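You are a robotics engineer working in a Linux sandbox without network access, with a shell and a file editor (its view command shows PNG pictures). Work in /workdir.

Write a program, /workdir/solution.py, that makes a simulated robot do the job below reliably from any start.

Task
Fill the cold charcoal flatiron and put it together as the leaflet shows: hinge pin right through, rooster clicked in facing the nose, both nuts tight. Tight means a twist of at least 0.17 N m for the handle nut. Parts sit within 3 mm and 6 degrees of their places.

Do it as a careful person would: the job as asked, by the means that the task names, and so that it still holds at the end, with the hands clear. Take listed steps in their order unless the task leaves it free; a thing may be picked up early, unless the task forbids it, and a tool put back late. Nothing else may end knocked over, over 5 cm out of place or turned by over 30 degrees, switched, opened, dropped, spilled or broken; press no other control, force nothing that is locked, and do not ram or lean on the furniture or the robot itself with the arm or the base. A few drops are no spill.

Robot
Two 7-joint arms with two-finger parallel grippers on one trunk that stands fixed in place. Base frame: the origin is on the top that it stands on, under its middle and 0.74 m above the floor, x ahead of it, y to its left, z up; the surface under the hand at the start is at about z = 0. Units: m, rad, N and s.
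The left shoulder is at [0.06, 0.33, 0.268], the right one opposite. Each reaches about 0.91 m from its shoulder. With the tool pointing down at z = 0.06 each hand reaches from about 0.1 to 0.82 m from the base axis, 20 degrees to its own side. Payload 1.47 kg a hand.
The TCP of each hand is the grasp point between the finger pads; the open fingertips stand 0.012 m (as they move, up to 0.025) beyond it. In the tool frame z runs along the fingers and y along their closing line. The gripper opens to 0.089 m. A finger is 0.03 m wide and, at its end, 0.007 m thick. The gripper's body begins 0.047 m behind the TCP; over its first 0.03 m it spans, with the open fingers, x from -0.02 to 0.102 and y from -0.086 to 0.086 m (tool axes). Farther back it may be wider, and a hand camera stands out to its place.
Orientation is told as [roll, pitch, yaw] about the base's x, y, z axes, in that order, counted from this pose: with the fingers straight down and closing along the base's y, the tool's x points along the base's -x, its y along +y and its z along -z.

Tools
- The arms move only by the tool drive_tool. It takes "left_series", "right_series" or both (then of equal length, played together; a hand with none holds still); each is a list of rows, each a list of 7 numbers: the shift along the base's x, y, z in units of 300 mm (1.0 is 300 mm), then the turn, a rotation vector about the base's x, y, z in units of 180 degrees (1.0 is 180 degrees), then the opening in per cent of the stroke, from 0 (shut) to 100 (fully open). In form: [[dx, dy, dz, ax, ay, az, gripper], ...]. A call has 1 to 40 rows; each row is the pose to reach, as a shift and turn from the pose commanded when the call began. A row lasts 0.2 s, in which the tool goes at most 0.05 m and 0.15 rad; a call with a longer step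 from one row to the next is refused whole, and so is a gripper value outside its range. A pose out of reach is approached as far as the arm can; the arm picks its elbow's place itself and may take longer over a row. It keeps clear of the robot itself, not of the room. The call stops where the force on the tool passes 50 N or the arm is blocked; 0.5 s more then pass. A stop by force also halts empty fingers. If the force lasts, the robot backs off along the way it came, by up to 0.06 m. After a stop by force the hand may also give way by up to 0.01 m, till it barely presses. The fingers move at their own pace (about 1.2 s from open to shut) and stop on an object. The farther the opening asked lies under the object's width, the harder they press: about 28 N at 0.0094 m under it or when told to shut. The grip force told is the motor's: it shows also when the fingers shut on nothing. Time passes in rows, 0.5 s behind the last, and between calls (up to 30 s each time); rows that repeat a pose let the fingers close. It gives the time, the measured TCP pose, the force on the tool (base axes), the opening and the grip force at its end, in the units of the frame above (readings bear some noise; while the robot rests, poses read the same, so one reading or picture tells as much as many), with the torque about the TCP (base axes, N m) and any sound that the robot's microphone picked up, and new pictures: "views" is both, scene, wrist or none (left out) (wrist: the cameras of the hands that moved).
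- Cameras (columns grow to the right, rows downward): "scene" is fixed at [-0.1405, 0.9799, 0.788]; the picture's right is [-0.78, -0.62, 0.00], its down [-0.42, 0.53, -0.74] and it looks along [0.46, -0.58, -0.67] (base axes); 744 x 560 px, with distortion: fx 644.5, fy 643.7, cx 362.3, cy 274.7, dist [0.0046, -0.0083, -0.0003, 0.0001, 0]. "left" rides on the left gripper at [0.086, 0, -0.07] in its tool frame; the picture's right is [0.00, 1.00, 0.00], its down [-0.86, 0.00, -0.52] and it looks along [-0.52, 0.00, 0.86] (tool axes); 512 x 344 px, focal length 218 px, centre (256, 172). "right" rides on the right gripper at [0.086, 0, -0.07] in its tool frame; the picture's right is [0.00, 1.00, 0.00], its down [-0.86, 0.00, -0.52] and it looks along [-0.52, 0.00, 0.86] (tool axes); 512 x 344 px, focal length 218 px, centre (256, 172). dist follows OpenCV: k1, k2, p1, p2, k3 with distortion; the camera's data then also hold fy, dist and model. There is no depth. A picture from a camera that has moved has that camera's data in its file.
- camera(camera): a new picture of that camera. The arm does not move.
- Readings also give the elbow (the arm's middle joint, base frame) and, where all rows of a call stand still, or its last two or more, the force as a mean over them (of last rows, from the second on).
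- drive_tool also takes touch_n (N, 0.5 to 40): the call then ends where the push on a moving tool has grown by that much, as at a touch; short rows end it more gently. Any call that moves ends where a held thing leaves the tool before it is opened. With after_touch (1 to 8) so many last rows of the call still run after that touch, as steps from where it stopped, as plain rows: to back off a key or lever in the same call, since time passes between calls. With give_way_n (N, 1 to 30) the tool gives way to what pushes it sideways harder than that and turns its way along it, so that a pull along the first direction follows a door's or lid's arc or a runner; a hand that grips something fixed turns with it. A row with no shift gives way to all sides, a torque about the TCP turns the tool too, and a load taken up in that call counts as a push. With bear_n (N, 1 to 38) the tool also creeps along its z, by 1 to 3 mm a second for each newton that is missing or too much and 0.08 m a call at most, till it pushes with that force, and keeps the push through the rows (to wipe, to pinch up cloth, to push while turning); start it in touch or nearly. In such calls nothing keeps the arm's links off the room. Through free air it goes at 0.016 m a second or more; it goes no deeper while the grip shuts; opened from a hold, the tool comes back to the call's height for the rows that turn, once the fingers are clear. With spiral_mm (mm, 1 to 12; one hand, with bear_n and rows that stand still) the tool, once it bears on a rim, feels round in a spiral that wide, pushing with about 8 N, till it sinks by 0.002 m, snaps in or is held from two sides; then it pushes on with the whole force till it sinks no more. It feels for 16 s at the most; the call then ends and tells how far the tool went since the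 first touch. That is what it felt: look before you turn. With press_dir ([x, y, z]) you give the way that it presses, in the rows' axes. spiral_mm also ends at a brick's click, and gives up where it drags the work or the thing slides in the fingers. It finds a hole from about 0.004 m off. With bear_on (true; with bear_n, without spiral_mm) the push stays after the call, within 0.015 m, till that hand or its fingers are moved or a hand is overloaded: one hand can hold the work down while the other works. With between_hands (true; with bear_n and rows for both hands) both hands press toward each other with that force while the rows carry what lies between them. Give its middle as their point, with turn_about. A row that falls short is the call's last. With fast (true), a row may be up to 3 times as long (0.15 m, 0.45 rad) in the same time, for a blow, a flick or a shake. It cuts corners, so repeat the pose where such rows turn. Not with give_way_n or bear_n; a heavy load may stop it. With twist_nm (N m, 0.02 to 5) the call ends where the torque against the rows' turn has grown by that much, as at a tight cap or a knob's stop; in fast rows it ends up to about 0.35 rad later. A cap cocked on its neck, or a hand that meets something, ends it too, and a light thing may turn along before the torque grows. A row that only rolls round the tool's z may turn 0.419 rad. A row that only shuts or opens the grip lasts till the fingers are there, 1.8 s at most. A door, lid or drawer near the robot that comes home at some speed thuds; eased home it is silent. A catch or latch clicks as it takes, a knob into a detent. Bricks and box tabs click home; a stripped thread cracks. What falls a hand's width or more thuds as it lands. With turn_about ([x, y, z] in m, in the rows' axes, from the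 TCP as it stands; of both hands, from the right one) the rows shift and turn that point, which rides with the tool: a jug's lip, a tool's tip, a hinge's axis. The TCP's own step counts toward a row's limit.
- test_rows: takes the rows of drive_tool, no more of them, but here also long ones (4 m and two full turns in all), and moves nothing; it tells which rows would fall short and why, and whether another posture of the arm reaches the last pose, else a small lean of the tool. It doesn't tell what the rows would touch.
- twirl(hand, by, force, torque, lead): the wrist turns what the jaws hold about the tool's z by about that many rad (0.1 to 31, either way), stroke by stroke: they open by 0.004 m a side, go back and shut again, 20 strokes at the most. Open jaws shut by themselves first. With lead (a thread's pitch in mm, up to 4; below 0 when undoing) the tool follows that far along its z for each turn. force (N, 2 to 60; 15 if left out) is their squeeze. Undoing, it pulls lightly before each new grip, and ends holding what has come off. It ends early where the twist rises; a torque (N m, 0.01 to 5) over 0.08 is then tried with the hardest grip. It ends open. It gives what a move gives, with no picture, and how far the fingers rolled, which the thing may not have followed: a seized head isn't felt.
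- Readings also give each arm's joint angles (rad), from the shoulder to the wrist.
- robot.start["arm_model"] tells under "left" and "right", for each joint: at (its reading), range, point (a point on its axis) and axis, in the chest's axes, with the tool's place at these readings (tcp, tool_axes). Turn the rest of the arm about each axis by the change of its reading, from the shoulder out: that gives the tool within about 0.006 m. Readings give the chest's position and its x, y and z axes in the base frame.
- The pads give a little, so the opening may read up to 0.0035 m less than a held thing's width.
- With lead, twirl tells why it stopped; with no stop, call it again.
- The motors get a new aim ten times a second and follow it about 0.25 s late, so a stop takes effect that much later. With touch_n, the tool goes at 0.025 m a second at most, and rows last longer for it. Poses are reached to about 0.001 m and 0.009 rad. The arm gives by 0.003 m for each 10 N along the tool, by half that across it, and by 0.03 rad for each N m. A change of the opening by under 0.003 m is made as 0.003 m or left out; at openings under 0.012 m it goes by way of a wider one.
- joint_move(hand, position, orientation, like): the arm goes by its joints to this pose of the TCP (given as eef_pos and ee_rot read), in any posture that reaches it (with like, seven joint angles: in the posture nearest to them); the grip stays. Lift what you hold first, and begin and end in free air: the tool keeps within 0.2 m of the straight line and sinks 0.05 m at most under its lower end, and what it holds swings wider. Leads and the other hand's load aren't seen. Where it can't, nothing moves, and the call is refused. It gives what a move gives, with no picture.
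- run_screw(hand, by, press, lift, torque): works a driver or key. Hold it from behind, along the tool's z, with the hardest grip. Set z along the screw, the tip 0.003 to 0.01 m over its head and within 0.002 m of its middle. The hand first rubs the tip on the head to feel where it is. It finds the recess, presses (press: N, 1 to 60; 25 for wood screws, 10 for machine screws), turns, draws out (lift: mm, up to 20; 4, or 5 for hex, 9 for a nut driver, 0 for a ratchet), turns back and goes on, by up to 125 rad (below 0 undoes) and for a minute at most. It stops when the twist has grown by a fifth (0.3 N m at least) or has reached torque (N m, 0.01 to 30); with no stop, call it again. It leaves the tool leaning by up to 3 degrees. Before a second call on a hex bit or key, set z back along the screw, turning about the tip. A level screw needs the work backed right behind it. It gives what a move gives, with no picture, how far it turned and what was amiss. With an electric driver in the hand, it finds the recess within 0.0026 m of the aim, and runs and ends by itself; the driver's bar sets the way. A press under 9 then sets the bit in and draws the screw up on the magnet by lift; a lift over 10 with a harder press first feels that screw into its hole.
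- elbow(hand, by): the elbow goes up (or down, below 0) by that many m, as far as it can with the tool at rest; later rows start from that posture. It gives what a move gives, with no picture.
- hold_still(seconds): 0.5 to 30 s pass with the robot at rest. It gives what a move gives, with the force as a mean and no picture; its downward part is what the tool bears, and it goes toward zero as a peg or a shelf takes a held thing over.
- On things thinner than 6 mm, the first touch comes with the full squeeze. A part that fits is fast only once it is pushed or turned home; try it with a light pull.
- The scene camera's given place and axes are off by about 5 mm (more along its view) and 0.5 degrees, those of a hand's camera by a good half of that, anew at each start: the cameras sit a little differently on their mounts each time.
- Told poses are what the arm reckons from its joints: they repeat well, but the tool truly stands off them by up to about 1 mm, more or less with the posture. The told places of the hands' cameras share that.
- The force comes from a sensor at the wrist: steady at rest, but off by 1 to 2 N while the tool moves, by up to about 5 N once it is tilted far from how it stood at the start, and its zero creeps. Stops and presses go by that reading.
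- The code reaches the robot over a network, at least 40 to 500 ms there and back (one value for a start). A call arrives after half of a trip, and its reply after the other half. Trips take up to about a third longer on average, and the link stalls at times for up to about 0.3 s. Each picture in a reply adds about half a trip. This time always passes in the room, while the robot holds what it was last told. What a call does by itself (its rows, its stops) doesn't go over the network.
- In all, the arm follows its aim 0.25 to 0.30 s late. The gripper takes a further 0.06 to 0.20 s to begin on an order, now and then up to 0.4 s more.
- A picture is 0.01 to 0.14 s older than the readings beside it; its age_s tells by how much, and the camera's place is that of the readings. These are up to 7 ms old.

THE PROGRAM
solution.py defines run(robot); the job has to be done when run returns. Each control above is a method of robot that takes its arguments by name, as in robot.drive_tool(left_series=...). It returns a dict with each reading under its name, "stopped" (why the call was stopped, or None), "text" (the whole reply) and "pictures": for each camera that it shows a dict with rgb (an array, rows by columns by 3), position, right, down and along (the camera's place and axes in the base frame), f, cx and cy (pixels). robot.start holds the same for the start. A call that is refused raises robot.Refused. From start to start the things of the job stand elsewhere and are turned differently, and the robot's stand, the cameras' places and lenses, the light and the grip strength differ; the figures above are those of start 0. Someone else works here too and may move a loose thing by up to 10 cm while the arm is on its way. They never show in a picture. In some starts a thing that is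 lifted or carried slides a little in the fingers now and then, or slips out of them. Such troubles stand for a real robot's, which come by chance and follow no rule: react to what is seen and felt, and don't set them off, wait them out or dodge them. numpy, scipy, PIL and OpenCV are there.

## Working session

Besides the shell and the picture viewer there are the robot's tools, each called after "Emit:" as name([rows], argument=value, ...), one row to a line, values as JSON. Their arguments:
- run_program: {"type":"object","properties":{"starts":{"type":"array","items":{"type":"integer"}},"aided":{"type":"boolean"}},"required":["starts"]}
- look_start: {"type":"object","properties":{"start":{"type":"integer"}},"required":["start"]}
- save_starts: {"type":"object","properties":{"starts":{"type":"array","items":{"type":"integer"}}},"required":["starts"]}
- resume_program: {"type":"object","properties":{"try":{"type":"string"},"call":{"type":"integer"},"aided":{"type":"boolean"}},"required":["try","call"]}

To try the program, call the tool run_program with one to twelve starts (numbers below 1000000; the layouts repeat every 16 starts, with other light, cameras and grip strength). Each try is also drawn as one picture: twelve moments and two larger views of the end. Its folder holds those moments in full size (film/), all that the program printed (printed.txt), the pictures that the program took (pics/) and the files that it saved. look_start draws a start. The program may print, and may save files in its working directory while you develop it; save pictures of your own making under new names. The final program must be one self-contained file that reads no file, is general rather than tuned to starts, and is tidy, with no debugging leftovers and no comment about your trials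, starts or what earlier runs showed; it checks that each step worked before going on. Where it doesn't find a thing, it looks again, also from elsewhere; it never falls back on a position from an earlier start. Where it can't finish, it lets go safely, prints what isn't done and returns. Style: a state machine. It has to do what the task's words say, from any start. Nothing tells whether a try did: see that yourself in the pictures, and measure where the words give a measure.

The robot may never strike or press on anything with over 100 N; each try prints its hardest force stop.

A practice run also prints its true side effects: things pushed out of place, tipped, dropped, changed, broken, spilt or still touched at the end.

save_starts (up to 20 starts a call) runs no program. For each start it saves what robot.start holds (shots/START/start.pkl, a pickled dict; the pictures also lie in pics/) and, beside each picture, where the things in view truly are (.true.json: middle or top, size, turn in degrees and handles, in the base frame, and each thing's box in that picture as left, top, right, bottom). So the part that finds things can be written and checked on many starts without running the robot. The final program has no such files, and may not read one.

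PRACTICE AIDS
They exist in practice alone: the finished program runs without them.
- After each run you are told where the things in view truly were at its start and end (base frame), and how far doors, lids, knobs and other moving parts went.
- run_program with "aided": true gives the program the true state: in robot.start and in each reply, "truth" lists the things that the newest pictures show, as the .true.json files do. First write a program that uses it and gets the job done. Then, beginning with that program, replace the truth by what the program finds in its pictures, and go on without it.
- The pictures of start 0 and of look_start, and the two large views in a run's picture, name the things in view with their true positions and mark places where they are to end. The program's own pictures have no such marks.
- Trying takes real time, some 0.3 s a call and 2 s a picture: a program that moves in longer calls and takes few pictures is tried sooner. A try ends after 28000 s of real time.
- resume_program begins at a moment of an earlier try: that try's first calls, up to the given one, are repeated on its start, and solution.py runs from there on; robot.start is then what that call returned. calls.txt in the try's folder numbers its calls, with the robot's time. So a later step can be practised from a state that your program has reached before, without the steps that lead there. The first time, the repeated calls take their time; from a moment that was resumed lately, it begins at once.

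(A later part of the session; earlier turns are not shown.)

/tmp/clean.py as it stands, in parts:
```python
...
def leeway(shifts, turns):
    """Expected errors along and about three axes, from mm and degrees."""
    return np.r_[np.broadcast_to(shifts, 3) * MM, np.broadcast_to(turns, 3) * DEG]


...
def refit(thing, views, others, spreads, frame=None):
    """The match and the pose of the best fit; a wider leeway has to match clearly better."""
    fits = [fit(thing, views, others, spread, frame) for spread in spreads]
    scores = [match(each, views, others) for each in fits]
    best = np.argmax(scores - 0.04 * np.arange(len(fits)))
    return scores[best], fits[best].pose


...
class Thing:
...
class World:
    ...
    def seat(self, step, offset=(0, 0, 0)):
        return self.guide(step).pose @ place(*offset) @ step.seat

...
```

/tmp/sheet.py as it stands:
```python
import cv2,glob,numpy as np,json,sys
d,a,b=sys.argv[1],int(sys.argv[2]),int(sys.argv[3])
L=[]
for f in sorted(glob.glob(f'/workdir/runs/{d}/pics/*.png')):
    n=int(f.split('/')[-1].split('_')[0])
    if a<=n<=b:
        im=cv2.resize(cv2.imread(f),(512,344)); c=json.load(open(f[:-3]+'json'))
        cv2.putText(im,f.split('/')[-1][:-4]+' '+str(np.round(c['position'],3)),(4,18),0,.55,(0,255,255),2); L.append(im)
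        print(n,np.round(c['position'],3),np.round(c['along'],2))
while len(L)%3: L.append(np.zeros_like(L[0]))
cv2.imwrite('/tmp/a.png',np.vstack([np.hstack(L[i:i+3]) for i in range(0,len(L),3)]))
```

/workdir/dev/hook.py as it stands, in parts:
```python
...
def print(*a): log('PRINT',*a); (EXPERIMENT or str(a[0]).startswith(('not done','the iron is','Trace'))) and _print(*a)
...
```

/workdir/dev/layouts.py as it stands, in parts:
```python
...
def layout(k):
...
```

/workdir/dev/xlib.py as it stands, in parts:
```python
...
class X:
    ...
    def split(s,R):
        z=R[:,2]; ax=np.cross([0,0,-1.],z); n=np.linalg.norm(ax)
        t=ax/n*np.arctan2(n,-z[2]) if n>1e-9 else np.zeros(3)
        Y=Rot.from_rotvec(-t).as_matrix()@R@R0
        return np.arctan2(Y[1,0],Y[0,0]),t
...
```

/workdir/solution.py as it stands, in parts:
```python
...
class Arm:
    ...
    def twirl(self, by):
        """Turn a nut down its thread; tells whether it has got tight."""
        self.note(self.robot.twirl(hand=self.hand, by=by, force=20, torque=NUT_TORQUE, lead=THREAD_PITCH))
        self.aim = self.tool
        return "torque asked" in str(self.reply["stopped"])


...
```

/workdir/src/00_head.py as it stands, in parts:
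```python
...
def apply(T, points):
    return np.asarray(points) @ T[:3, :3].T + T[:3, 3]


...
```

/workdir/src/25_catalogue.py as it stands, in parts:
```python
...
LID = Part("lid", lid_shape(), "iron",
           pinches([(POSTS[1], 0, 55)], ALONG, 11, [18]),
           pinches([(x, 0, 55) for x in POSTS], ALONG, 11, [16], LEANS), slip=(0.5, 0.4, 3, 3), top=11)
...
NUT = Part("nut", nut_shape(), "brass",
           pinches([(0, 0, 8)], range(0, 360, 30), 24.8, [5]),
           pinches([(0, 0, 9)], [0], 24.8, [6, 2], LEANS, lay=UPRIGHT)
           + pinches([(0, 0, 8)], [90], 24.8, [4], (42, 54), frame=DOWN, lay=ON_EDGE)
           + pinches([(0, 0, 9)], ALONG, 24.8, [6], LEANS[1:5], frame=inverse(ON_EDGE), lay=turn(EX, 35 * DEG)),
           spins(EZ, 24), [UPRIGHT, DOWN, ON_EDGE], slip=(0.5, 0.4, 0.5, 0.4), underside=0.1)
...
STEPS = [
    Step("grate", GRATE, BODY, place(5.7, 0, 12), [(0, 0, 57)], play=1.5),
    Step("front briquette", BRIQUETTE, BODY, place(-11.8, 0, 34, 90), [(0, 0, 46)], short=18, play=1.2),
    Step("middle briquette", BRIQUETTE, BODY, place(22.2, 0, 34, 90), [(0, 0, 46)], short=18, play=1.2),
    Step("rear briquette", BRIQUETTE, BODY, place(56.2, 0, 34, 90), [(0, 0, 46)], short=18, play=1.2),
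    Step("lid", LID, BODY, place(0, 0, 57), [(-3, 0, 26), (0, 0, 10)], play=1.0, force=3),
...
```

Emit:
run_program(starts=[147,148,149,150,151,152,153,154,155,156,157,158])

```text
start 147: the program ran to its end; ended at 2119 s after 1066 calls; force stops 0; side effects: none; picture: runs/068_start147/film.png
truly, at the start (base frame, m): fire grate middle [0.211, 0.519, 0.027], turned -48.0 degrees; charcoal briquette middle [0.42, 0.611, 0.021], turned 25.0 degrees; charcoal briquette middle [0.385, 0.45, 0.021], turned 72.0 degrees; charcoal briquette middle [0.415, 0.541, 0.021], turned 101.0 degrees; flatiron lid middle [0.198, -0.053, 0.061], turned 28.0 degrees; hinge pin middle [0.372, 0.145, 0.026], turned -90.0 degrees; heat shield middle [0.354, 0.25, 0.015], turned -74.0 degrees; wooden handle middle [0.429, -0.091, 0.018], turned -31.0 degrees; rooster latch middle [0.371, 0.689, 0.01], turned -55.0 degrees; handle nut middle [0.379, 0.084, 0.016], turned 35.0 degrees; handle nut middle [0.5, 0.011, 0.007], turned 108.0 degrees; charcoal flatiron leaflet middle [0.567, 0.334, 0.133], turned -91.0 degrees; charcoal flatiron work board middle [0.292, 0.3, 0.017], turned -90.0 degrees; flatiron body middle [0.242, 0.299, 0.05], turned -90.0 degrees
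truly, at the end (base frame, m): flatiron lid middle [0.243, 0.3, 0.118], turned -91.0 degrees; hinge pin middle [0.237, 0.204, 0.079], turned -91.0 degrees; heat shield middle [0.243, 0.294, 0.095], turned -91.0 degrees; wooden handle middle [0.243, 0.294, 0.146], turned 89.0 degrees; rooster latch middle [0.243, 0.383, 0.087], turned -90.0 degrees; handle nut middle [0.243, 0.34, 0.164], turned -57.0 degrees; folded orange pouch middle [0.11, 0.865, 0.009], turned -96.0 degrees; folded green pouch middle [0.21, 0.9, 0.009], turned -86.0 degrees
truly, parts that move: pink mailer right inner wall turns from 90 (shut) to 0 (open) degrees: 0 at the start, 0 to 0 on the way, 0 at the end
pick: the grate is not where it was
insert: the rooster does not go in
choose: the nut cannot be grasped where it lies
the iron is put together

start 148: the program ran to its end; ended at 1715 s after 849 calls; force stops 0; side effects: none; picture: runs/068_start148/film.png
truly, at the start (base frame, m): fire grate middle [0.143, 0.581, 0.023], turned 23.0 degrees; charcoal briquette middle [0.286, 0.623, 0.021], turned 58.0 degrees; charcoal briquette middle [0.374, 0.517, 0.021], turned 11.0 degrees; charcoal briquette middle [0.469, 0.602, 0.012], turned -25.0 degrees; hinge pin middle [0.372, 0.145, 0.026], turned -90.0 degrees; heat shield middle [0.372, 0.279, 0.015], turned 19.0 degrees; wooden handle middle [0.34, 0.006, 0.02], turned -54.0 degrees; rooster latch middle [0.165, 0.232, 0.017], turned 92.0 degrees; handle nut middle [0.423, 0.078, 0.016], turned 64.0 degrees; handle nut middle [0.523, 0.009, 0.007], turned -106.0 degrees; charcoal flatiron leaflet middle [0.565, 0.3, 0.133], turned -90.0 degrees; charcoal flatiron work board middle [0.292, 0.3,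 0.017], turned -90.0 degrees; flatiron body middle [0.242, 0.299, 0.05], turned -90.0 degrees
truly, at the end (base frame, m): flatiron lid middle [0.243, 0.3, 0.118], turned -90.0 degrees; hinge pin middle [0.237, 0.204, 0.079], turned -90.0 degrees; heat shield middle [0.243, 0.294, 0.095], turned 90.0 degrees; wooden handle middle [0.243, 0.294, 0.146], turned 90.0 degrees; rooster latch middle [0.243, 0.383, 0.087], turned -90.0 degrees; handle nut middle [0.243, 0.248, 0.164], turned 73.0 degrees; handle nut middle [0.242, 0.34, 0.164], turned 6.0 degrees; folded orange pouch middle [0.11, 0.865, 0.009], turned -96.0 degrees; coiled strap middle [0.011, 0.881, 0.009], turned 90.0 degrees
truly, parts that move: pink mailer right inner wall turns from 90 (shut) to 0 (open) degrees: 0 at the start, 0 to 0 on the way, 0 at the end
the iron is put together

start 149: the program ran to its end; ended at 2033 s after 857 calls; force stops 0; side effects: none; picture: runs/068_start149/film.png
truly, at the start (base frame, m): fire grate middle [0.23, 0.565, 0.025], turned 58.0 degrees; charcoal briquette middle [0.353, 0.614, 0.021], turned -18.0 degrees; charcoal briquette middle [0.466, 0.465, 0.021], turned 85.0 degrees; charcoal briquette middle [0.204, 0.422, 0.021], turned -143.0 degrees; flatiron lid middle [0.198, -0.052, 0.061], turned 42.0 degrees; hinge pin middle [0.422, 0.095, 0.026], turned -90.0 degrees; heat shield middle [0.441, 0.316, 0.015], turned 4.0 degrees; wooden handle middle [0.441, -0.003, 0.02], turned -37.0 degrees; rooster latch middle [0.272, 0.437, 0.017], turned -10.0 degrees; handle nut middle [0.428, -0.086, 0.016], turned -30.0 degrees; handle nut middle [0.556, -0.107, 0.007], turned 19.0 degrees; coiled strap middle [0.06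, 0.831, 0.009], turned 90.0 degrees; folded orange pouch middle [0.16, 0.815, 0.009], turned -96.0 degrees; flatiron body middle [0.292, 0.25, 0.05], turned -90.0 degrees; folded green pouch middle [0.26, 0.85, 0.009], turned -86.0 degrees; charcoal flatiron work board middle [0.342, 0.25, 0.017], turned -90.0 degrees
truly, at the end (base frame, m): flatiron lid middle [0.292, 0.25, 0.118], turned -90.0 degrees; hinge pin middle [0.287, 0.154, 0.079], turned -90.0 degrees; heat shield middle [0.292, 0.244, 0.095], turned -90.0 degrees; wooden handle middle [0.292, 0.244, 0.146], turned -90.0 degrees; rooster latch middle [0.293, 0.333, 0.087], turned -90.0 degrees; handle nut middle [0.292, 0.29, 0.164], turned -11.0 degrees; handle nut middle [0.292, 0.198, 0.164], turned 1.0 degrees
truly, parts that move: pink mailer right inner wall turns from 90 (shut) to 0 (open) degrees: 0 at the start, 0 to 0 on the way, 0 at the end
the iron is put together

start 150: the program ran to its end; ended at 1771 s after 841 calls; force stops 0; side effects: none; picture: runs/068_start150/film.png
truly, at the start (base frame, m): fire grate middle [0.21, 0.502, 0.027], turned 42.0 degrees; charcoal briquette middle [0.381, 0.629, 0.021], turned 57.0 degrees; charcoal briquette middle [0.252, 0.655, 0.021], turned -105.0 degrees; charcoal briquette middle [0.415, 0.482, 0.021], turned -35.0 degrees; flatiron lid middle [0.218, -0.026, 0.061], turned -102.0 degrees; hinge pin middle [0.372, 0.145, 0.026], turned -90.0 degrees; heat shield middle [0.409, 0.268, 0.015], turned 85.0 degrees; wooden handle middle [0.541, 0.008, 0.011], turned -163.0 degrees; rooster latch middle [0.16, 0.289, 0.017], turned 50.0 degrees; handle nut middle [0.415, 0.067, 0.016], turned -108.0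 degrees; handle nut middle [0.402, 0.012, 0.016], turned -80.0 degrees; folded orange pouch middle [0.11, 0.865, 0.009], turned -96.0 degrees; coiled strap middle [0.01, 0.881, 0.009], turned 90.0 degrees; folded green pouch middle [0.21, 0.9, 0.009], turned -86.0 degrees; charcoal flatiron leaflet middle [0.577, 0.383, 0.133], turned -90.0 degrees; charcoal flatiron work board middle [0.292, 0.3, 0.017], turned -90.0 degrees
truly, at the end (base frame, m): flatiron lid middle [0.242, 0.301, 0.118], turned -91.0 degrees; hinge pin middle [0.237, 0.205, 0.079], turned -91.0 degrees; heat shield middle [0.243, 0.296, 0.095], turned 90.0 degrees; wooden handle middle [0.242, 0.295, 0.146], turned 89.0 degrees; rooster latch middle [0.242, 0.383, 0.087], turned -90.0 degrees; handle nut middle [0.243, 0.341, 0.164], turned 24.0 degrees; handle nut middle [0.242, 0.249, 0.164], turned 118.0 degrees; coiled strap middle [0.01, 0.881, 0.009], turned 90.0 degrees
truly, parts that move: pink mailer right inner wall turns from 90 (shut) to 0 (open) degrees: 0 at the start, 0 to 0 on the way, 0 at the end
the iron is put together

start 151: the program ran to its end; ended at 1695 s after 825 calls; force stops 0; side effects: none; picture: runs/068_start151/film.png
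truly, at the start (base frame, m): fire grate middle [0.279, 0.566, 0.027], turned 118.0 degrees; charcoal briquette middle [0.455, 0.382, 0.021], turned 51.0 degrees; charcoal briquette middle [0.455, 0.614, 0.021], turned 114.0 degrees; charcoal briquette middle [0.37, 0.378, 0.021], turned -180.0 degrees; flatiron lid middle [0.272, 0.0, 0.061], turned -90.0 degrees; hinge pin middle [0.422, 0.095, 0.026], turned -90.0 degrees; heat shield middle [0.398, 0.249, 0.015], turned -112.0 degrees; wooden handle middle [0.377, -0.025, 0.02], turned -90.0 degrees; rooster latch middle [0.397, 0.612, 0.016], turned -163.0 degrees; handle nut middle [0.53, -0.05, 0.007], turned -112.0 degrees; handle nut middle [0.431, -0.116, 0.016], turned 8.0 degrees; flatiron body middle [0.292, 0.25, 0.05], turned -90.0 degrees; charcoal flatiron leaflet middle [0.61, 0.292, 0.133], turned -86.0 degrees; charcoal flatiron work board middle [0.342, 0.25, 0.017], turned -90.0 degrees
truly, at the end (base frame, m): flatiron lid middle [0.292, 0.251, 0.118], turned -90.0 degrees; hinge pin middle [0.287, 0.154, 0.079], turned -90.0 degrees; heat shield middle [0.293, 0.245, 0.095], turned -90.0 degrees; wooden handle middle [0.292, 0.245, 0.146], turned 90.0 degrees; rooster latch middle [0.293, 0.333, 0.087], turned -90.0 degrees; handle nut middle [0.293, 0.291, 0.164], turned 90.0 degrees; handle nut middle [0.292, 0.199, 0.164], turned -161.0 degrees; folded green pouch middle [0.26, 0.85, 0.009], turned -86.0 degrees
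truly, parts that move: pink mailer right inner wall turns from 90 (shut) to 0 (open) degrees: 0 at the start, 0 to 0 on the way, 0 at the end; pink mailer right lid wing turns from 90 (shut) to 0 (open) degrees: 0 at the start, 0 to 0 on the way, 0 at the end; pink mailer right back ear turns from 90 (shut) to 0 (open) degrees: 0 at the start, 0 to 0 on the way, 0 at the end
the iron is put together

start 152: the program ran to its end; ended at 1832 s after 835 calls; force stops 0; side effects: none; picture: runs/068_start152/film.png
truly, at the start (base frame, m): fire grate middle [0.222, 0.656, 0.023], turned -97.0 degrees; charcoal briquette middle [0.117, 0.509, 0.012], turned 17.0 degrees; charcoal briquette middle [0.332, 0.596, 0.021], turned -49.0 degrees; charcoal briquette middle [0.272, 0.496, 0.021], turned 25.0 degrees; flatiron lid middle [0.203, -0.026, 0.061], turned 25.0 degrees; hinge pin middle [0.372, 0.145, 0.026], turned -90.0 degrees; heat shield middle [0.382, 0.28, 0.015], turned 81.0 degrees; wooden handle middle [0.499, -0.067, 0.011], turned -137.0 degrees; rooster latch middle [0.393, 0.435, 0.017], turned -172.0 degrees; handle nut middle [0.374, 0.038, 0.016], turned -161.0 degrees; handle nut middle [0.392, -0.005, 0.016], turned -90.0 degrees; charcoal flatiron leaflet middle [0.563, 0.271, 0.133], turned -95.0 degrees; flatiron body middle [0.242, 0.3, 0.05], turned -90.0 degrees; charcoal flatiron work board middle [0.292, 0.3, 0.017], turned -90.0 degrees
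truly, at the end (base frame, m): flatiron lid middle [0.243, 0.301, 0.118], turned -91.0 degrees; hinge pin middle [0.237, 0.205, 0.079], turned -92.0 degrees; heat shield middle [0.243, 0.295, 0.095], turned -91.0 degrees; wooden handle middle [0.242, 0.295, 0.146], turned -90.0 degrees; rooster latch middle [0.243, 0.383, 0.087], turned -90.0 degrees; handle nut middle [0.242, 0.249, 0.164], turned -147.0 degrees; handle nut middle [0.243, 0.341, 0.164], turned 124.0 degrees; folded orange pouch middle [0.11, 0.865, 0.009], turned -96.0 degrees; folded green pouch middle [0.21, 0.9, 0.009], turned -86.0 degrees; coiled strap middle [0.01, 0.881, 0.009], turned 90.0 degrees
truly, parts that move: pink mailer right inner wall turns from 90 (shut) to 0 (open) degrees: 0 at the start, 0 to 0 on the way, 0 at the end
the iron is put together

start 153: the program ran to its end; ended at 1692 s after 860 calls; force stops 0; side effects: none; picture: runs/068_start153/film.png
truly, at the start (base frame, m): fire grate middle [0.242, 0.612, 0.024], turned 168.0 degrees; charcoal briquette middle [0.463, 0.534, 0.021], turned 27.0 degrees; charcoal briquette middle [0.181, 0.33, 0.012], turned -178.0 degrees; charcoal briquette middle [0.183, 0.487, 0.017], turned -91.0 degrees; flatiron lid middle [0.27, 0.005, 0.061], turned -106.0 degrees; hinge pin middle [0.422, 0.145, 0.026], turned -90.0 degrees; heat shield middle [0.443, 0.289, 0.015], turned -114.0 degrees; wooden handle middle [0.424, -0.087, 0.016], turned 0.0 degrees; rooster latch middle [0.386, 0.697, 0.01], turned -7.0 degrees; handle nut middle [0.556, 0.024, 0.007], turned 71.0 degrees; handle nut middle [0.421, -0.024, 0.016], turned -166.0 degrees; coiled strap middle [0.061, 0.881, 0.009],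 turned 90.0 degrees; folded orange pouch middle [0.16, 0.865, 0.009], turned -96.0 degrees; charcoal flatiron leaflet middle [0.615, 0.3, 0.133], turned -90.0 degrees; folded green pouch middle [0.26, 0.9, 0.009], turned -86.0 degrees; charcoal flatiron work board middle [0.342, 0.3, 0.017], turned -90.0 degrees
truly, at the end (base frame, m): flatiron lid middle [0.292, 0.3, 0.118], turned -90.0 degrees; hinge pin middle [0.287, 0.204, 0.079], turned -90.0 degrees; heat shield middle [0.292, 0.294, 0.095], turned -90.0 degrees; wooden handle middle [0.292, 0.294, 0.146], turned -90.0 degrees; rooster latch middle [0.293, 0.383, 0.087], turned -90.0 degrees; handle nut middle [0.292, 0.34, 0.164], turned -109.0 degrees; handle nut middle [0.292, 0.248, 0.164], turned 16.0 degrees; folded green pouch middle [0.26, 0.9, 0.009], turned -86.0 degrees
truly, parts that move: pink mailer right inner wall turns from 90 (shut) to 0 (open) degrees: 0 at the start, 0 to 0 on the way, 0 at the end; pink mailer right wall top turns from 90 (shut) to 0 (open) degrees: 0 at the start, 0 to 0 on the way, 0 at the end; pink mailer right lid wing turns from 90 (shut) to 0 (open) degrees: 0 at the start, 0 to 0 on the way, 0 at the end
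the iron is put together

start 154: the program ran to its end; ended at 1819 s after 895 calls; force stops 0; side effects: none; picture: runs/068_start154/film.png
truly, at the start (base frame, m): fire grate middle [0.158, 0.59, 0.025], turned 78.0 degrees; charcoal briquette middle [0.257, 0.582, 0.021], turned 154.0 degrees; charcoal briquette middle [0.397, 0.399, 0.021], turned 156.0 degrees; charcoal briquette middle [0.099, 0.428, 0.012], turned -47.0 degrees; flatiron lid middle [0.182, 0.034, 0.061], turned -135.0 degrees; hinge pin middle [0.372, 0.145, 0.026], turned -90.0 degrees; heat shield middle [0.393, 0.255, 0.015], turned -74.0 degrees; wooden handle middle [0.327, 0.025, 0.02], turned -90.0 degrees; rooster latch middle [0.364, 0.496, 0.017], turned -35.0 degrees; handle nut middle [0.44, 0.094, 0.011], turned 145.0 degrees; handle nut middle [0.499, -0.048, 0.007], turned 168.0 degrees; charcoal flatiron leaflet middle [0.574, 0.308, 0.133], turned -90.0 degrees; flatiron body middle [0.242, 0.299, 0.05], turned -90.0 degrees; charcoal flatiron work board middle [0.292, 0.3, 0.017], turned -90.0 degrees
truly, at the end (base frame, m): flatiron lid middle [0.242, 0.301, 0.118], turned -90.0 degrees; hinge pin middle [0.237, 0.204, 0.079], turned -90.0 degrees; heat shield middle [0.243, 0.294, 0.095], turned -89.0 degrees; wooden handle middle [0.243, 0.294, 0.146], turned -90.0 degrees; rooster latch middle [0.242, 0.383, 0.087], turned -90.0 degrees; handle nut middle [0.242, 0.341, 0.164], turned 106.0 degrees; folded green pouch middle [0.21, 0.9, 0.009], turned -86.0 degrees
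truly, parts that move: pink mailer right inner wall turns from 90 (shut) to 0 (open) degrees: 0 at the start, 0 to 0 on the way, 0 at the end
pick: the nut is not where it was
the iron is put together

start 155: the program ran to its end; ended at 1861 s after 839 calls; force stops 0; side effects: none; picture: runs/068_start155/film.png
truly, at the start (base frame, m): fire grate middle [0.234, 0.567, 0.027], turned -107.0 degrees; charcoal briquette middle [0.371, 0.599, 0.021], turned -147.0 degrees; charcoal briquette middle [0.184, 0.367, 0.012], turned 9.0 degrees; charcoal briquette middle [0.441, 0.605, 0.021], turned 176.0 degrees; flatiron lid middle [0.247, -0.002, 0.061], turned 104.0 degrees; hinge pin middle [0.422, 0.095, 0.026], turned -90.0 degrees; heat shield middle [0.444, 0.193, 0.015], turned 138.0 degrees; wooden handle middle [0.362, -0.107, 0.02], turned -77.0 degrees; rooster latch middle [0.4, 0.486, 0.017], turned 150.0 degrees; handle nut middle [0.508, -0.019, 0.007], turned 162.0 degrees; handle nut middle [0.473, -0.072, 0.016], turned -172.0 degrees; flatiron body middle [0.292, 0.25, 0.05], turned -90.0 degrees; charcoal flatiron work board middle [0.342, 0.25, 0.017], turned -90.0 degrees; charcoal flatiron leaflet middle [0.615, 0.25, 0.133], turned -90.0 degrees
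truly, at the end (base frame, m): flatiron lid middle [0.292, 0.249, 0.118], turned -91.0 degrees; heat shield middle [0.293, 0.243, 0.095], turned -91.0 degrees; wooden handle middle [0.293, 0.243, 0.146], turned 89.0 degrees; rooster latch middle [0.293, 0.332, 0.087], turned -90.0 degrees; handle nut middle [0.293, 0.289, 0.164], turned 26.0 degrees
truly, parts that move: pink mailer right inner wall turns from 90 (shut) to 0 (open) degrees: 0 at the start, 0 to 0 on the way, 0 at the end
the iron is put together

start 156: the program ran to its end; ended at 1797 s after 872 calls; force stops 0; side effects: none; picture: runs/068_start156/film.png
truly, at the start (base frame, m): fire grate middle [0.222, 0.534, 0.027], turned -90.0 degrees; charcoal briquette middle [0.343, 0.521, 0.021], turned -13.0 degrees; charcoal briquette middle [0.135, 0.51, 0.018], turned -94.0 degrees; charcoal briquette middle [0.056, 0.422, 0.012], turned -2.0 degrees; flatiron lid middle [0.19, 0.006, 0.061], turned -4.0 degrees; hinge pin middle [0.372, 0.145, 0.026], turned -90.0 degrees; heat shield middle [0.357, 0.24, 0.015], turned -108.0 degrees; wooden handle middle [0.374, 0.041, 0.02], turned 51.0 degrees; rooster latch middle [0.316, 0.686, 0.011], turned -5.0 degrees; handle nut middle [0.53, 0.031, 0.007], turned 149.0 degrees; handle nut middle [0.454, -0.106, 0.007], turned -137.0 degrees; folded orange pouch middle [0.11, 0.865, 0.009], turned -96.0 degrees; coiled strap middle [0.01, 0.881, 0.009], turned 90.0 degrees; folded green pouch middle [0.21, 0.9, 0.009], turned -86.0 degrees; pink mailer right inner wall middle [0.06, 1.006, 0.002], turned to 0.0 degrees (shut 90.0, open 0.0); charcoal flatiron leaflet middle [0.559, 0.351, 0.133], turned -90.0 degrees
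truly, at the end (base frame, m): flatiron lid middle [0.242, 0.3, 0.118], turned -90.0 degrees; hinge pin middle [0.237, 0.204, 0.079], turned -90.0 degrees; heat shield middle [0.242, 0.294, 0.095], turned 90.0 degrees; wooden handle middle [0.243, 0.294, 0.146], turned 90.0 degrees; rooster latch middle [0.243, 0.383, 0.087], turned -90.0 degrees; handle nut middle [0.243, 0.248, 0.164], turned -44.0 degrees; handle nut middle [0.242, 0.34, 0.164], turned -169.0 degrees; folded orange pouch middle [0.11, 0.865, 0.009], turned -96.0 degrees; folded green pouch middle [0.21, 0.9, 0.009], turned -86.0 degrees
truly, parts that move: pink mailer right inner wall turns from 90 (shut) to 0 (open) degrees: 0 at the start, 0 to 0 on the way, 0 at the end
the iron is put together

start 157: the program ran to its end; ended at 1580 s after 809 calls; force stops 0; side effects: none; picture: runs/068_start157/film.png
truly, at the start (base frame, m): fire grate middle [0.255, 0.539, 0.027], turned -173.0 degrees; charcoal briquette middle [0.35, 0.681, 0.019], turned 45.0 degrees; charcoal briquette middle [0.422, 0.577, 0.021], turned 160.0 degrees; flatiron lid middle [0.189, -0.007, 0.061], turned 77.0 degrees; hinge pin middle [0.372, 0.145, 0.026], turned -90.0 degrees; heat shield middle [0.378, 0.239, 0.015], turned 13.0 degrees; wooden handle middle [0.349, -0.068, 0.02], turned 159.0 degrees; rooster latch middle [0.441, 0.472, 0.011], turned -119.0 degrees; handle nut middle [0.481, 0.011, 0.007], turned 97.0 degrees; handle nut middle [0.412, 0.002, 0.016], turned -78.0 degrees; charcoal flatiron leaflet middle [0.578, 0.307, 0.133], turned -89.0 degrees; flatiron body middle [0.242, 0.299, 0.05], turned -90.0 degrees; charcoal flatiron work board middle [0.292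, 0.3, 0.017], turned -90.0 degrees
truly, at the end (base frame, m): flatiron lid middle [0.243, 0.3, 0.118], turned -90.0 degrees; hinge pin middle [0.237, 0.204, 0.079], turned -90.0 degrees; heat shield middle [0.243, 0.294, 0.095], turned -90.0 degrees; wooden handle middle [0.243, 0.294, 0.146], turned 90.0 degrees; rooster latch middle [0.242, 0.382, 0.087], turned -90.0 degrees; handle nut middle [0.243, 0.34, 0.164], turned -143.0 degrees; handle nut middle [0.242, 0.248, 0.164], turned -66.0 degrees
truly, parts that move: pink mailer right inner wall turns from 90 (shut) to 0 (open) degrees: 0 at the start, 0 to 0 on the way, 0 at the end; pink mailer right lid wing turns from 90 (shut) to 0 (open) degrees: 0 at the start, 0 to 0 on the way, 0 at the end
the iron is put together

start 158: the program ran to its end; ended at 1678 s after 882 calls; force stops 0; side effects: none; picture: runs/068_start158/film.png
truly, at the start (base frame, m): fire grate middle [0.31, 0.434, 0.027], turned 0.0 degrees; charcoal briquette middle [0.343, 0.614, 0.021], turned -37.0 degrees; charcoal briquette middle [0.431, 0.651, 0.012], turned -114.0 degrees; charcoal briquette middle [0.166, 0.184, 0.012], turned 23.0 degrees; flatiron lid middle [0.243, 0.007, 0.061], turned -90.0 degrees; hinge pin middle [0.422, 0.095, 0.026], turned -90.0 degrees; heat shield middle [0.419, 0.187, 0.015], turned -145.0 degrees; wooden handle middle [0.372, -0.072, 0.02], turned 79.0 degrees; rooster latch middle [0.368, 0.514, 0.017], turned 28.0 degrees; handle nut middle [0.59, -0.048, 0.007], turned -86.0 degrees; handle nut middle [0.531, -0.094, 0.007], turned 25.0 degrees; charcoal flatiron leaflet middle [0.605, 0.222, 0.133], turned -90.0 degrees; flatiron body middle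 [0.292, 0.25, 0.05], turned -90.0 degrees; charcoal flatiron work board middle [0.342, 0.25, 0.017], turned -90.0 degrees
truly, at the end (base frame, m): flatiron lid middle [0.292, 0.25, 0.118], turned -90.0 degrees; hinge pin middle [0.287, 0.154, 0.079], turned -91.0 degrees; heat shield middle [0.292, 0.243, 0.095], turned 90.0 degrees; wooden handle middle [0.292, 0.244, 0.146], turned 90.0 degrees; rooster latch middle [0.292, 0.332, 0.087], turned -90.0 degrees; handle nut middle [0.292, 0.198, 0.164], turned -52.0 degrees; handle nut middle [0.292, 0.29, 0.164], turned 35.0 degrees; folded green pouch middle [0.26, 0.85, 0.009], turned -86.0 degrees
truly, parts that move: pink mailer right inner wall turns from 90 (shut) to 0 (open) degrees: 0 at the start, 0 to 0 on the way, 0 at the end
the iron is put together
```

```bash
cd /workdir && dev/V 068 && cp /tmp/a.png /tmp/v068.png
```

```text
147 gra 0.5/0(0.5) bri 1.1/0(0.6) bri 0.6/1(0.6) bri 1.2/1(0.6) hin 1.4/1(0.4) nut 0.6/0(0.4)
148 gra 1.0/0(0.6) bri 0.7/1(0.6) bri 1.0/0(0.7) bri 0.7/0(0.7) hin 1.4/2(0.3) nut 0.7/0(0.5)
149 gra 0.5/1(0.7) bri 2.3/1(0.7) bri 1.1/1(0.7) bri 1.1/1(0.7) hin 1.2/0(0.5) nut 0.6/0(0.5)
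150 gra 0.7/1(0.7) bri 1.8/1(0.7) bri 0.9/0(0.7) bri 1.0/1(0.6) hin 1.6/0(0.4) nut 1.3/0(0.5)
151 gra 1.2/1(0.6) bri 0.6/0(0.6) bri 0.6/1(0.7) bri 0.9/0(0.6) hin 0.5/0(0.4) nut 0.6/0(0.4)
152 gra 0.7/0(0.6) bri 1.4/1(0.7) bri 1.1/1(0.6) bri 0.6/0(0.7) hin 1.6/0(0.4) nut 0.8/0(0.4)
153 gra 1.1/0(0.7) bri 2.1/1(0.6) bri 1.1/1(0.7) bri 1.4/1(0.7) hin 1.5/2(0.4) nut 0.5/0(0.4)
154 gra 0.8/0(0.7) bri 1.0/1(0.7) bri 1.2/1(0.7) bri 1.5/0(0.6) hin 0.6/1(0.4) nut 1.7/0(0.5)
155 gra 0.4/0(0.5) bri 1.0/1(0.6) bri 0.5/2(0.7) bri 0.4/1(0.5) hin 1.5/0(0.4) nut 1.1/0(0.4)
156 gra 1.3/0(0.6) bri 1.7/0(0.7) bri 1.2/1(0.7) bri 1.5/0(0.7) hin 1.2/1(0.4) nut 1.3/0(0.5)
157 gra 0.6/0(0.6) bri 0.7/3(0.6) bri 0.7/1(0.6) bri 0.7/0(0.6) hin 1.0/0(0.4) nut 1.8/0(0.4)
158 gra 1.2/1(0.6) bri 1.6/1(0.6) bri 1.6/1(0.7) bri 1.1/1(0.7) hin 1.4/1(0.5) nut 0.6/0(0.5)
```

View /tmp/v068.png

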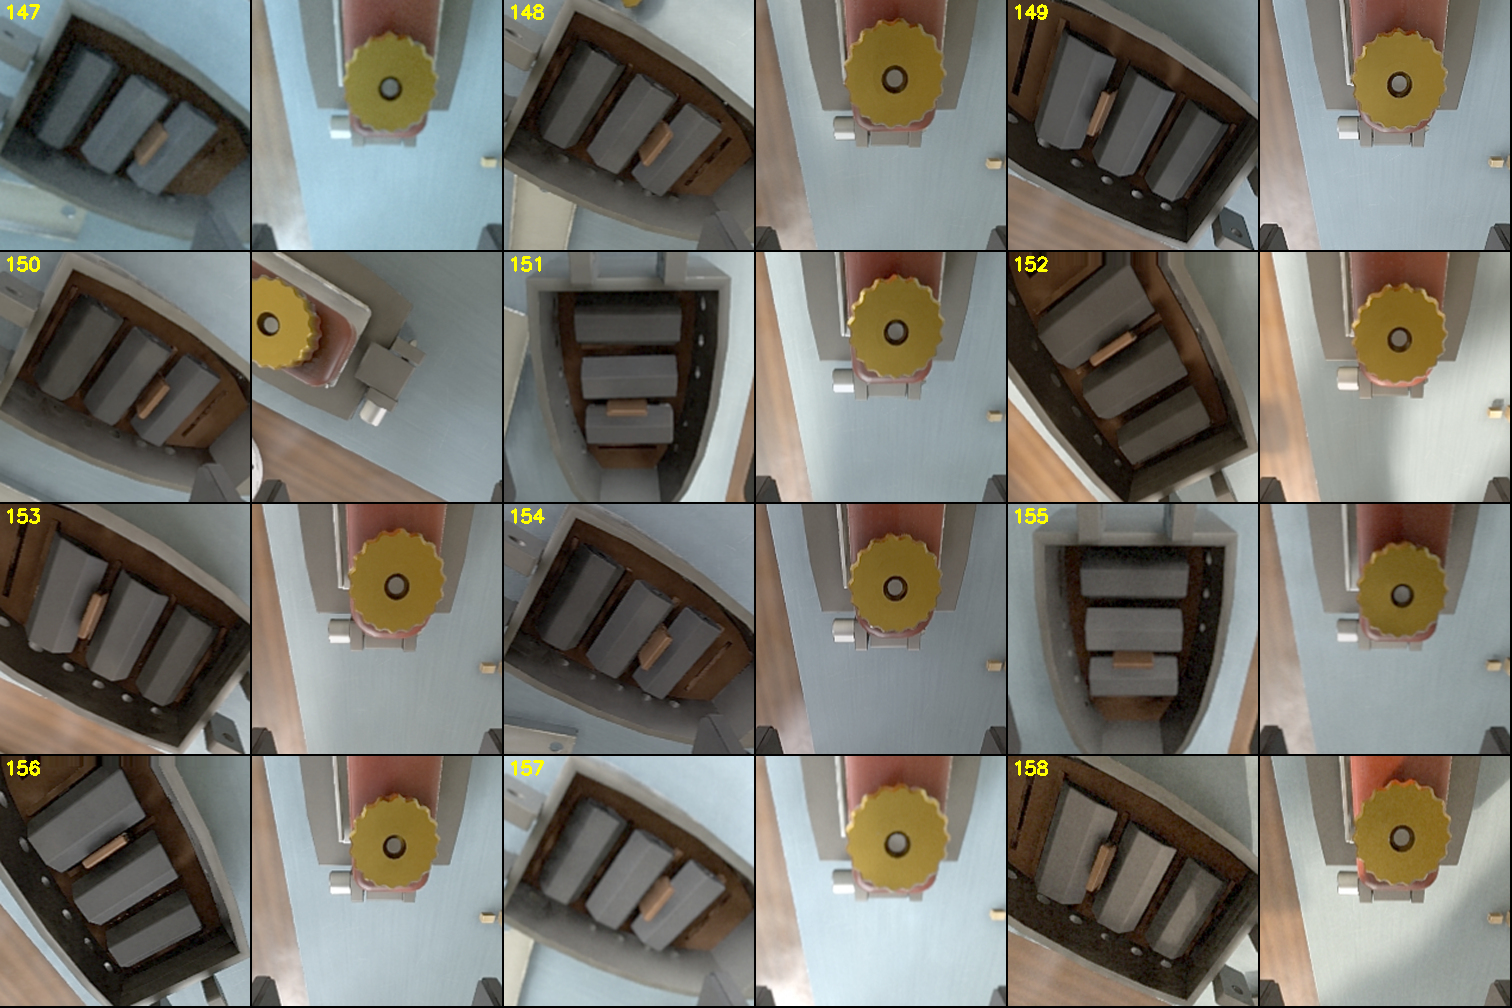

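View /workdir/runs/068_start147/film.png

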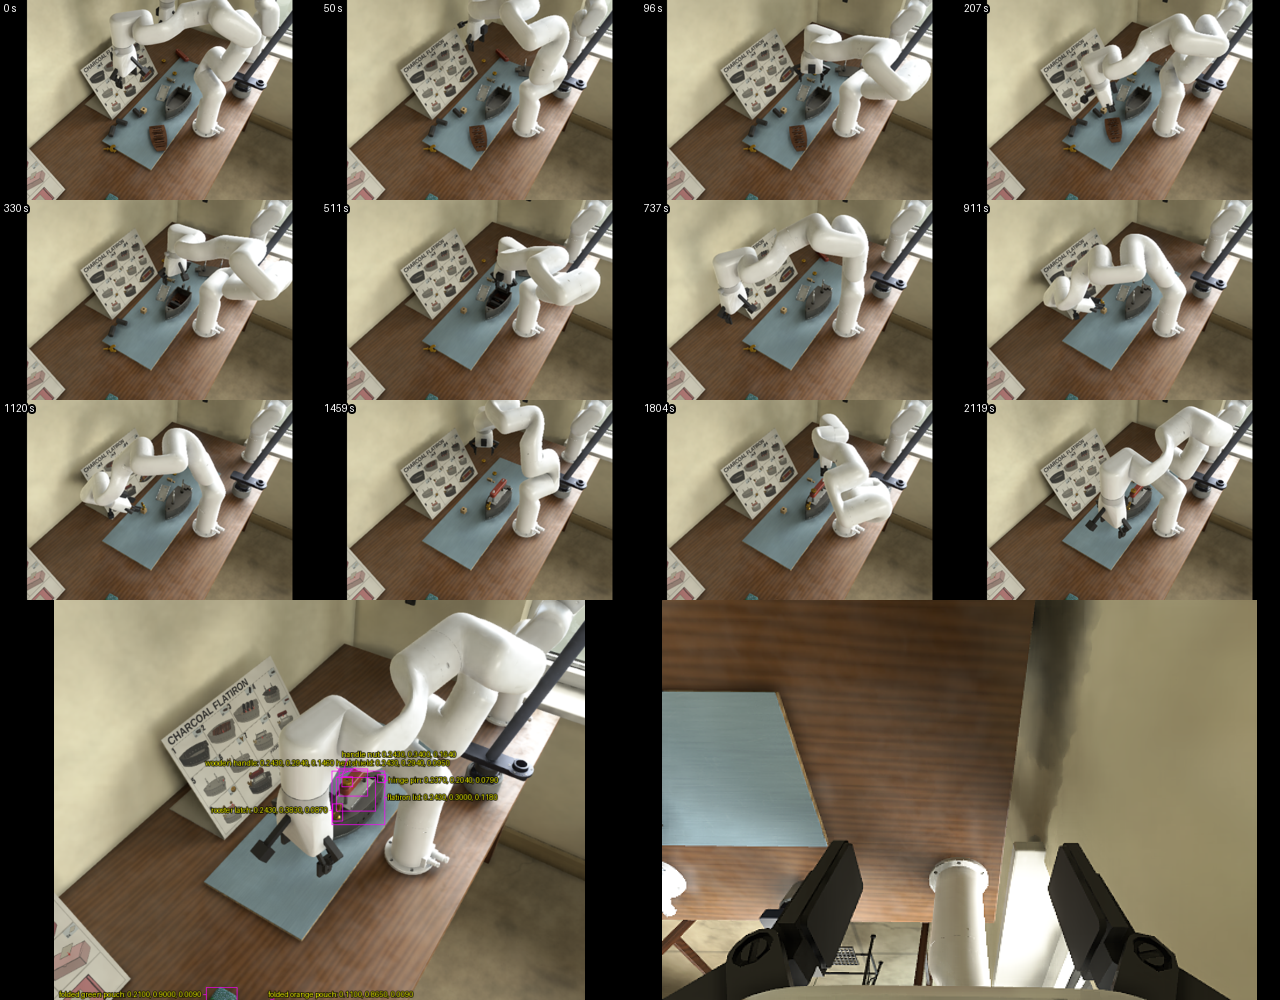

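```bash
cd /workdir && for d in runs/068*; do echo -n "${d##*start}: "; awk '$4=="twirl"{ if(last && $1-last>8){printf "%d strokes (calls %d-%d); ",n,first,last; n=0} if(!n) first=$1; n++; last=$1} END{printf "%d strokes (calls %d-%d)\n",n,first,last}' $d/calls.txt; done; grep -h "twirl.*torque asked" runs/067*/log.txt | head -2 | cut -c1-260; grep -c "twirl.*torque asked" runs/067*/log.txt | sed 's/.*://' | tr '\n' ' '; grep -c "snap" runs/067*/log.txt | sed 's/.*://' | tr '\n' ' '; echo; grep -n "^NUT_TORQUE" solution.py; paste -d' ' <(grep camera runs/068_start147/calls.txt | awk '{print $1}') <(ls runs/068_start147/pics/*.png | sed 's/.*\///' | sort -n | tail -n +4) | tail -42 | tr '\n' ';'
```

```text
147: 17 strokes (calls 887-935); 17 strokes (calls 980-1028)
148: 17 strokes (calls 678-726); 17 strokes (calls 770-818)
149: 17 strokes (calls 681-729); 17 strokes (calls 778-826)
150: 17 strokes (calls 668-716); 17 strokes (calls 760-808)
151: 17 strokes (calls 652-700); 17 strokes (calls 746-794)
152: 17 strokes (calls 661-709); 17 strokes (calls 756-804)
153: 17 strokes (calls 687-735); 17 strokes (calls 781-829)
154: 17 strokes (calls 652-700); 17 strokes (calls 816-864)
155: 17 strokes (calls 663-711); 17 strokes (calls 760-808)
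156: 17 strokes (calls 696-744); 17 strokes (calls 793-841)
157: 17 strokes (calls 637-685); 17 strokes (calls 729-777)
158: 17 strokes (calls 680-728); 17 strokes (calls 803-851)
712 1474s     twirl fingers rolled: 0.367; stopped: the twist at the wrist rose to the torque asked for F [-0.1, 0.3, 0.0] z 0.1865 w 0.0353
809 1797s     twirl fingers rolled: 0.367; stopped: the twist at the wrist rose to the torque asked for F [0.2, 0.2, -0.1] z 0.1872 w 0.0353
2 2 2 2 2 2 2 2 2 2 2 2 1 1 1 1 1 1 1 1 1 1 1 1 
27:NUT_TORQUE = 0.25       # N m, safely over the 0.17 that is asked
743 802_left.png;756 815_left.png;761 820_left.png;767 826_left.png;772 831_left.png;777 837_left.png;780 840_left.png;784 844_left.png;787 847_left.png;798 858_left.png;803 863_left.png;807 867_right.png;812 872_right.png;820 881_left.png;825 886_left.png;829 890_left.png;832 893_left.png;835 896_left.png;846 907_left.png;851 912_left.png;856 918_left.png;861 923_left.png;867 929_left.png;872 934_left.png;877 939_left.png;880 942_left.png;942 1007_left.png;945 1010_left.png;949 1014_left.png;954 1019_left.png;960 1025_left.png;965 1030_left.png;970 1036_left.png;973 1039_left.png;1035 1103_left.png;1038 1106_left.png;1042 1110_left.png;1045 1113_left.png;1049 1117_left.png;1054 1122_left.png;1059 1127_left.png;1064 1133_left.png;
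```

```bash
cd /workdir && python /tmp/sheet.py 068_start147 863 918 >/dev/null; cat src/*.py | cmp - solution.py && cmp solution.py runs/068_start158/solution.py && echo "solution.py = the file that ran"; grep -nE "open\(|pickle|truth|imwrite|imread|np\.load|TODO|start ?[0-9]" solution.py; head -30 solution.py
```

```text
solution.py = the file that ran
"""Fill a cold charcoal flatiron and put it together as its leaflet shows.

The hand cameras find the board, the iron and the parts by fitting models of their edges. The state machine
(Job, at the end) then takes the leaflet's steps in order: grate, briquettes, lid, hinge pin, rooster, heat
shield, handle, nuts. Each part is measured in the fingers, felt into its seat and looked at there.
"""
from dataclasses import dataclass, field, replace
from functools import cache, cached_property
from itertools import islice, product
from operator import itemgetter

import cv2
import numpy as np
from scipy.spatial import ConvexHull, cKDTree
from scipy.spatial.transform import Rotation

MM = 0.001
DEG = np.pi / 180
EX, EY, EZ = np.eye(3)
FIRST = itemgetter(0)
HANDS = ("left", "right")
FULL_OPENING = 0.089
ARM_RADIUS = 0.06
FOLD_LIMIT = 3.07       # the elbow bends no farther than this
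BENCH = (0.76, 0.39)    # the arms stay this near to the board's middle: along it, and beyond it
THREAD_PITCH = 1.0      # mm
NUT_TORQUE = 0.25       # N m, safely over the 0.17 that is asked
SURE = 0.4              # with this much evidence a thing counts as seen
AWKWARD = 3.0           # postures with more strain than this are a last resort
```

View /tmp/a.png

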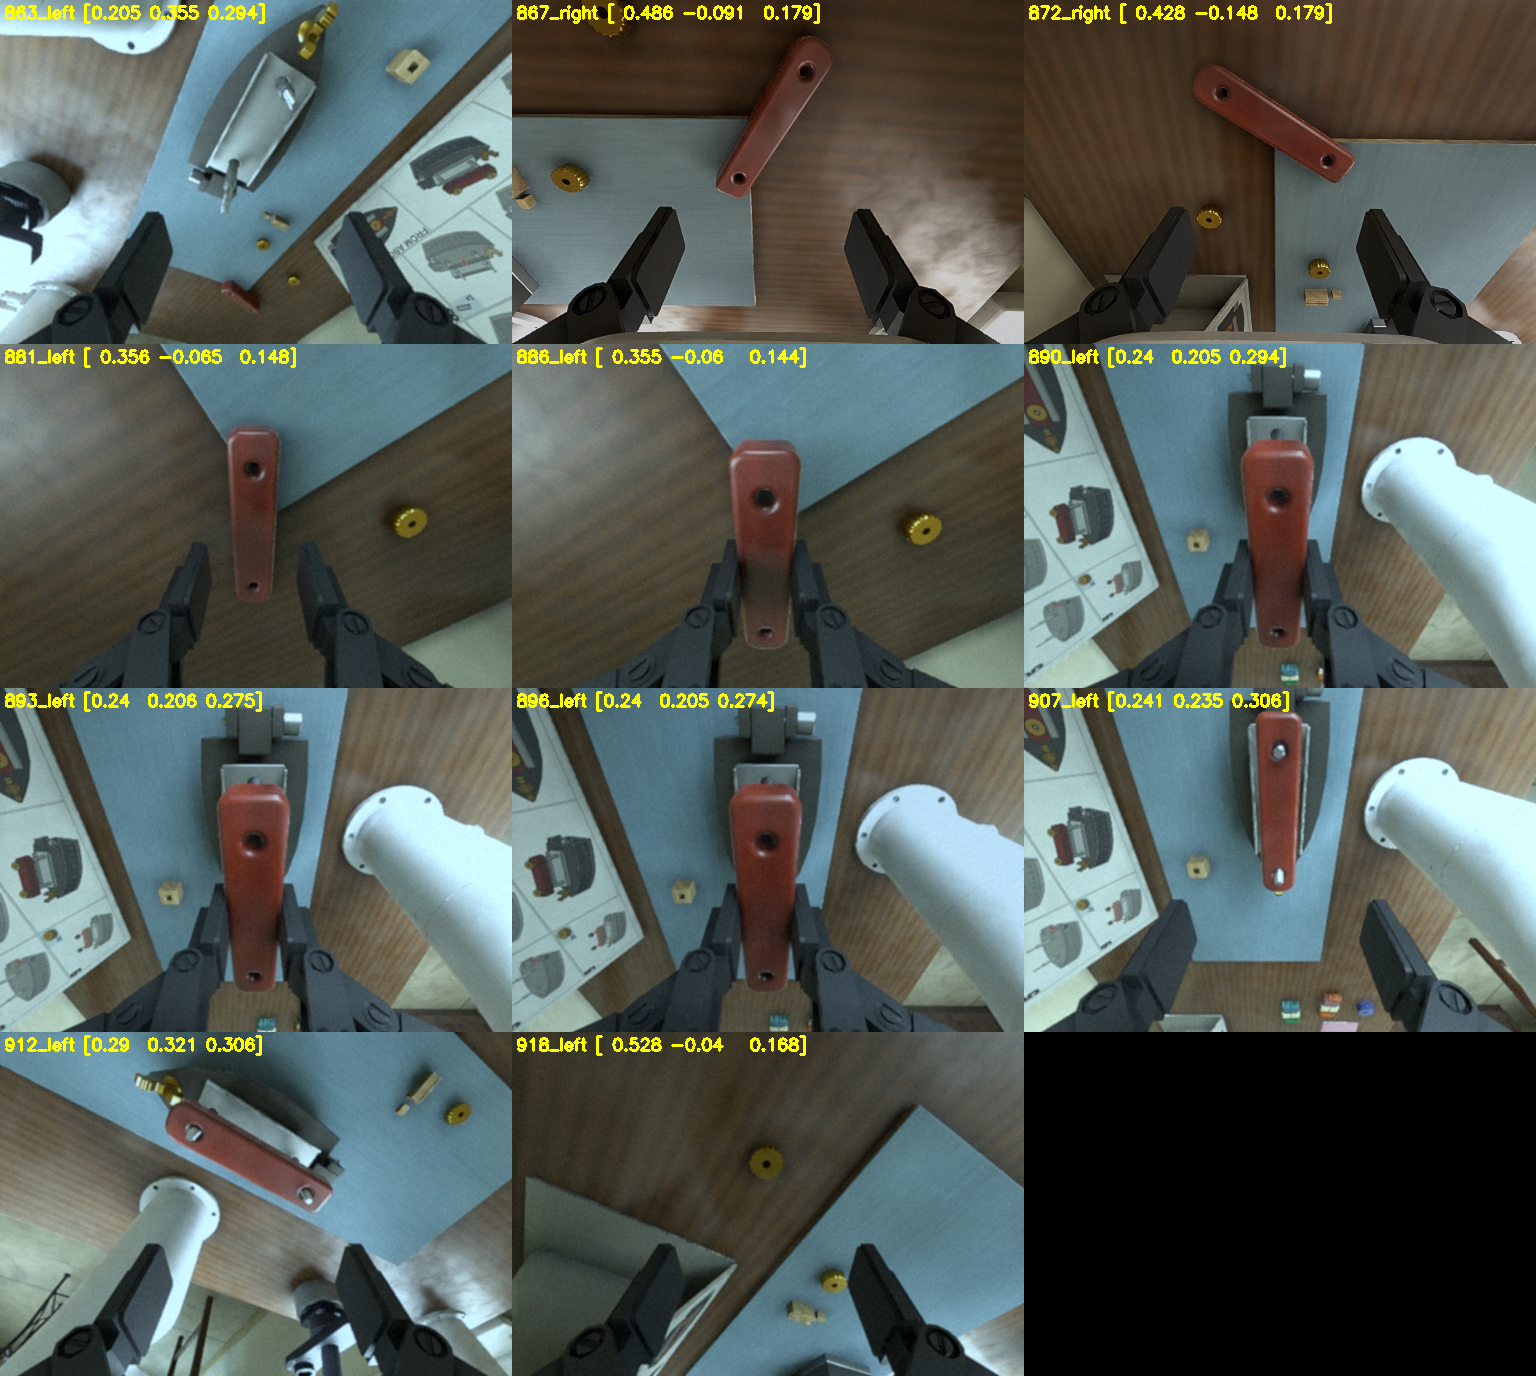

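```bash
cd /workdir && python /tmp/sheet.py 068_start147 1103 1133 >/dev/null; cp /tmp/a.png /tmp/b.png; cat > /tmp/n147.py <<'EOF'
exec(open('/workdir/dev/V').read().split('L=[]')[0])
w,_=layout(147%16); body=w.iron[0]; P=[Thing(s.part,None) for s in STEPS]; w.things=[body,Thing(LID,w.seat(STEPS[4]))]
P=[Thing(s.part,w.seat(s)) for s in STEPS]
for ns in((1103,1106),(1110,1113),(1117,1122)):
    V=[view(f'/workdir/runs/068_start147/pics/{n}_left.json') for n in ns]
    for v in V: register(v,body,P[4:])
    s,T=refit(P[10],V,[body]+P[4:10],[leeway((2,2,2),(2,2,3))])
    print(ns,np.round((apply(T,NUT.shape.middle)-P[10].middle)*1000,1),'tilt',round(np.degrees(np.arccos(min(1,abs(T[2,2])))),1),round(s,2))
EOF
python /tmp/n147.py
```

```text
(1103, 1106) [ 0.  -0.4 -1.8] tilt 0.7 0.42
(1110, 1113) [-0.1  0.4 -1.2] tilt 1.1 0.42
(1117, 1122) [-0.1  0.5  1.9] tilt 0.3 0.33
```

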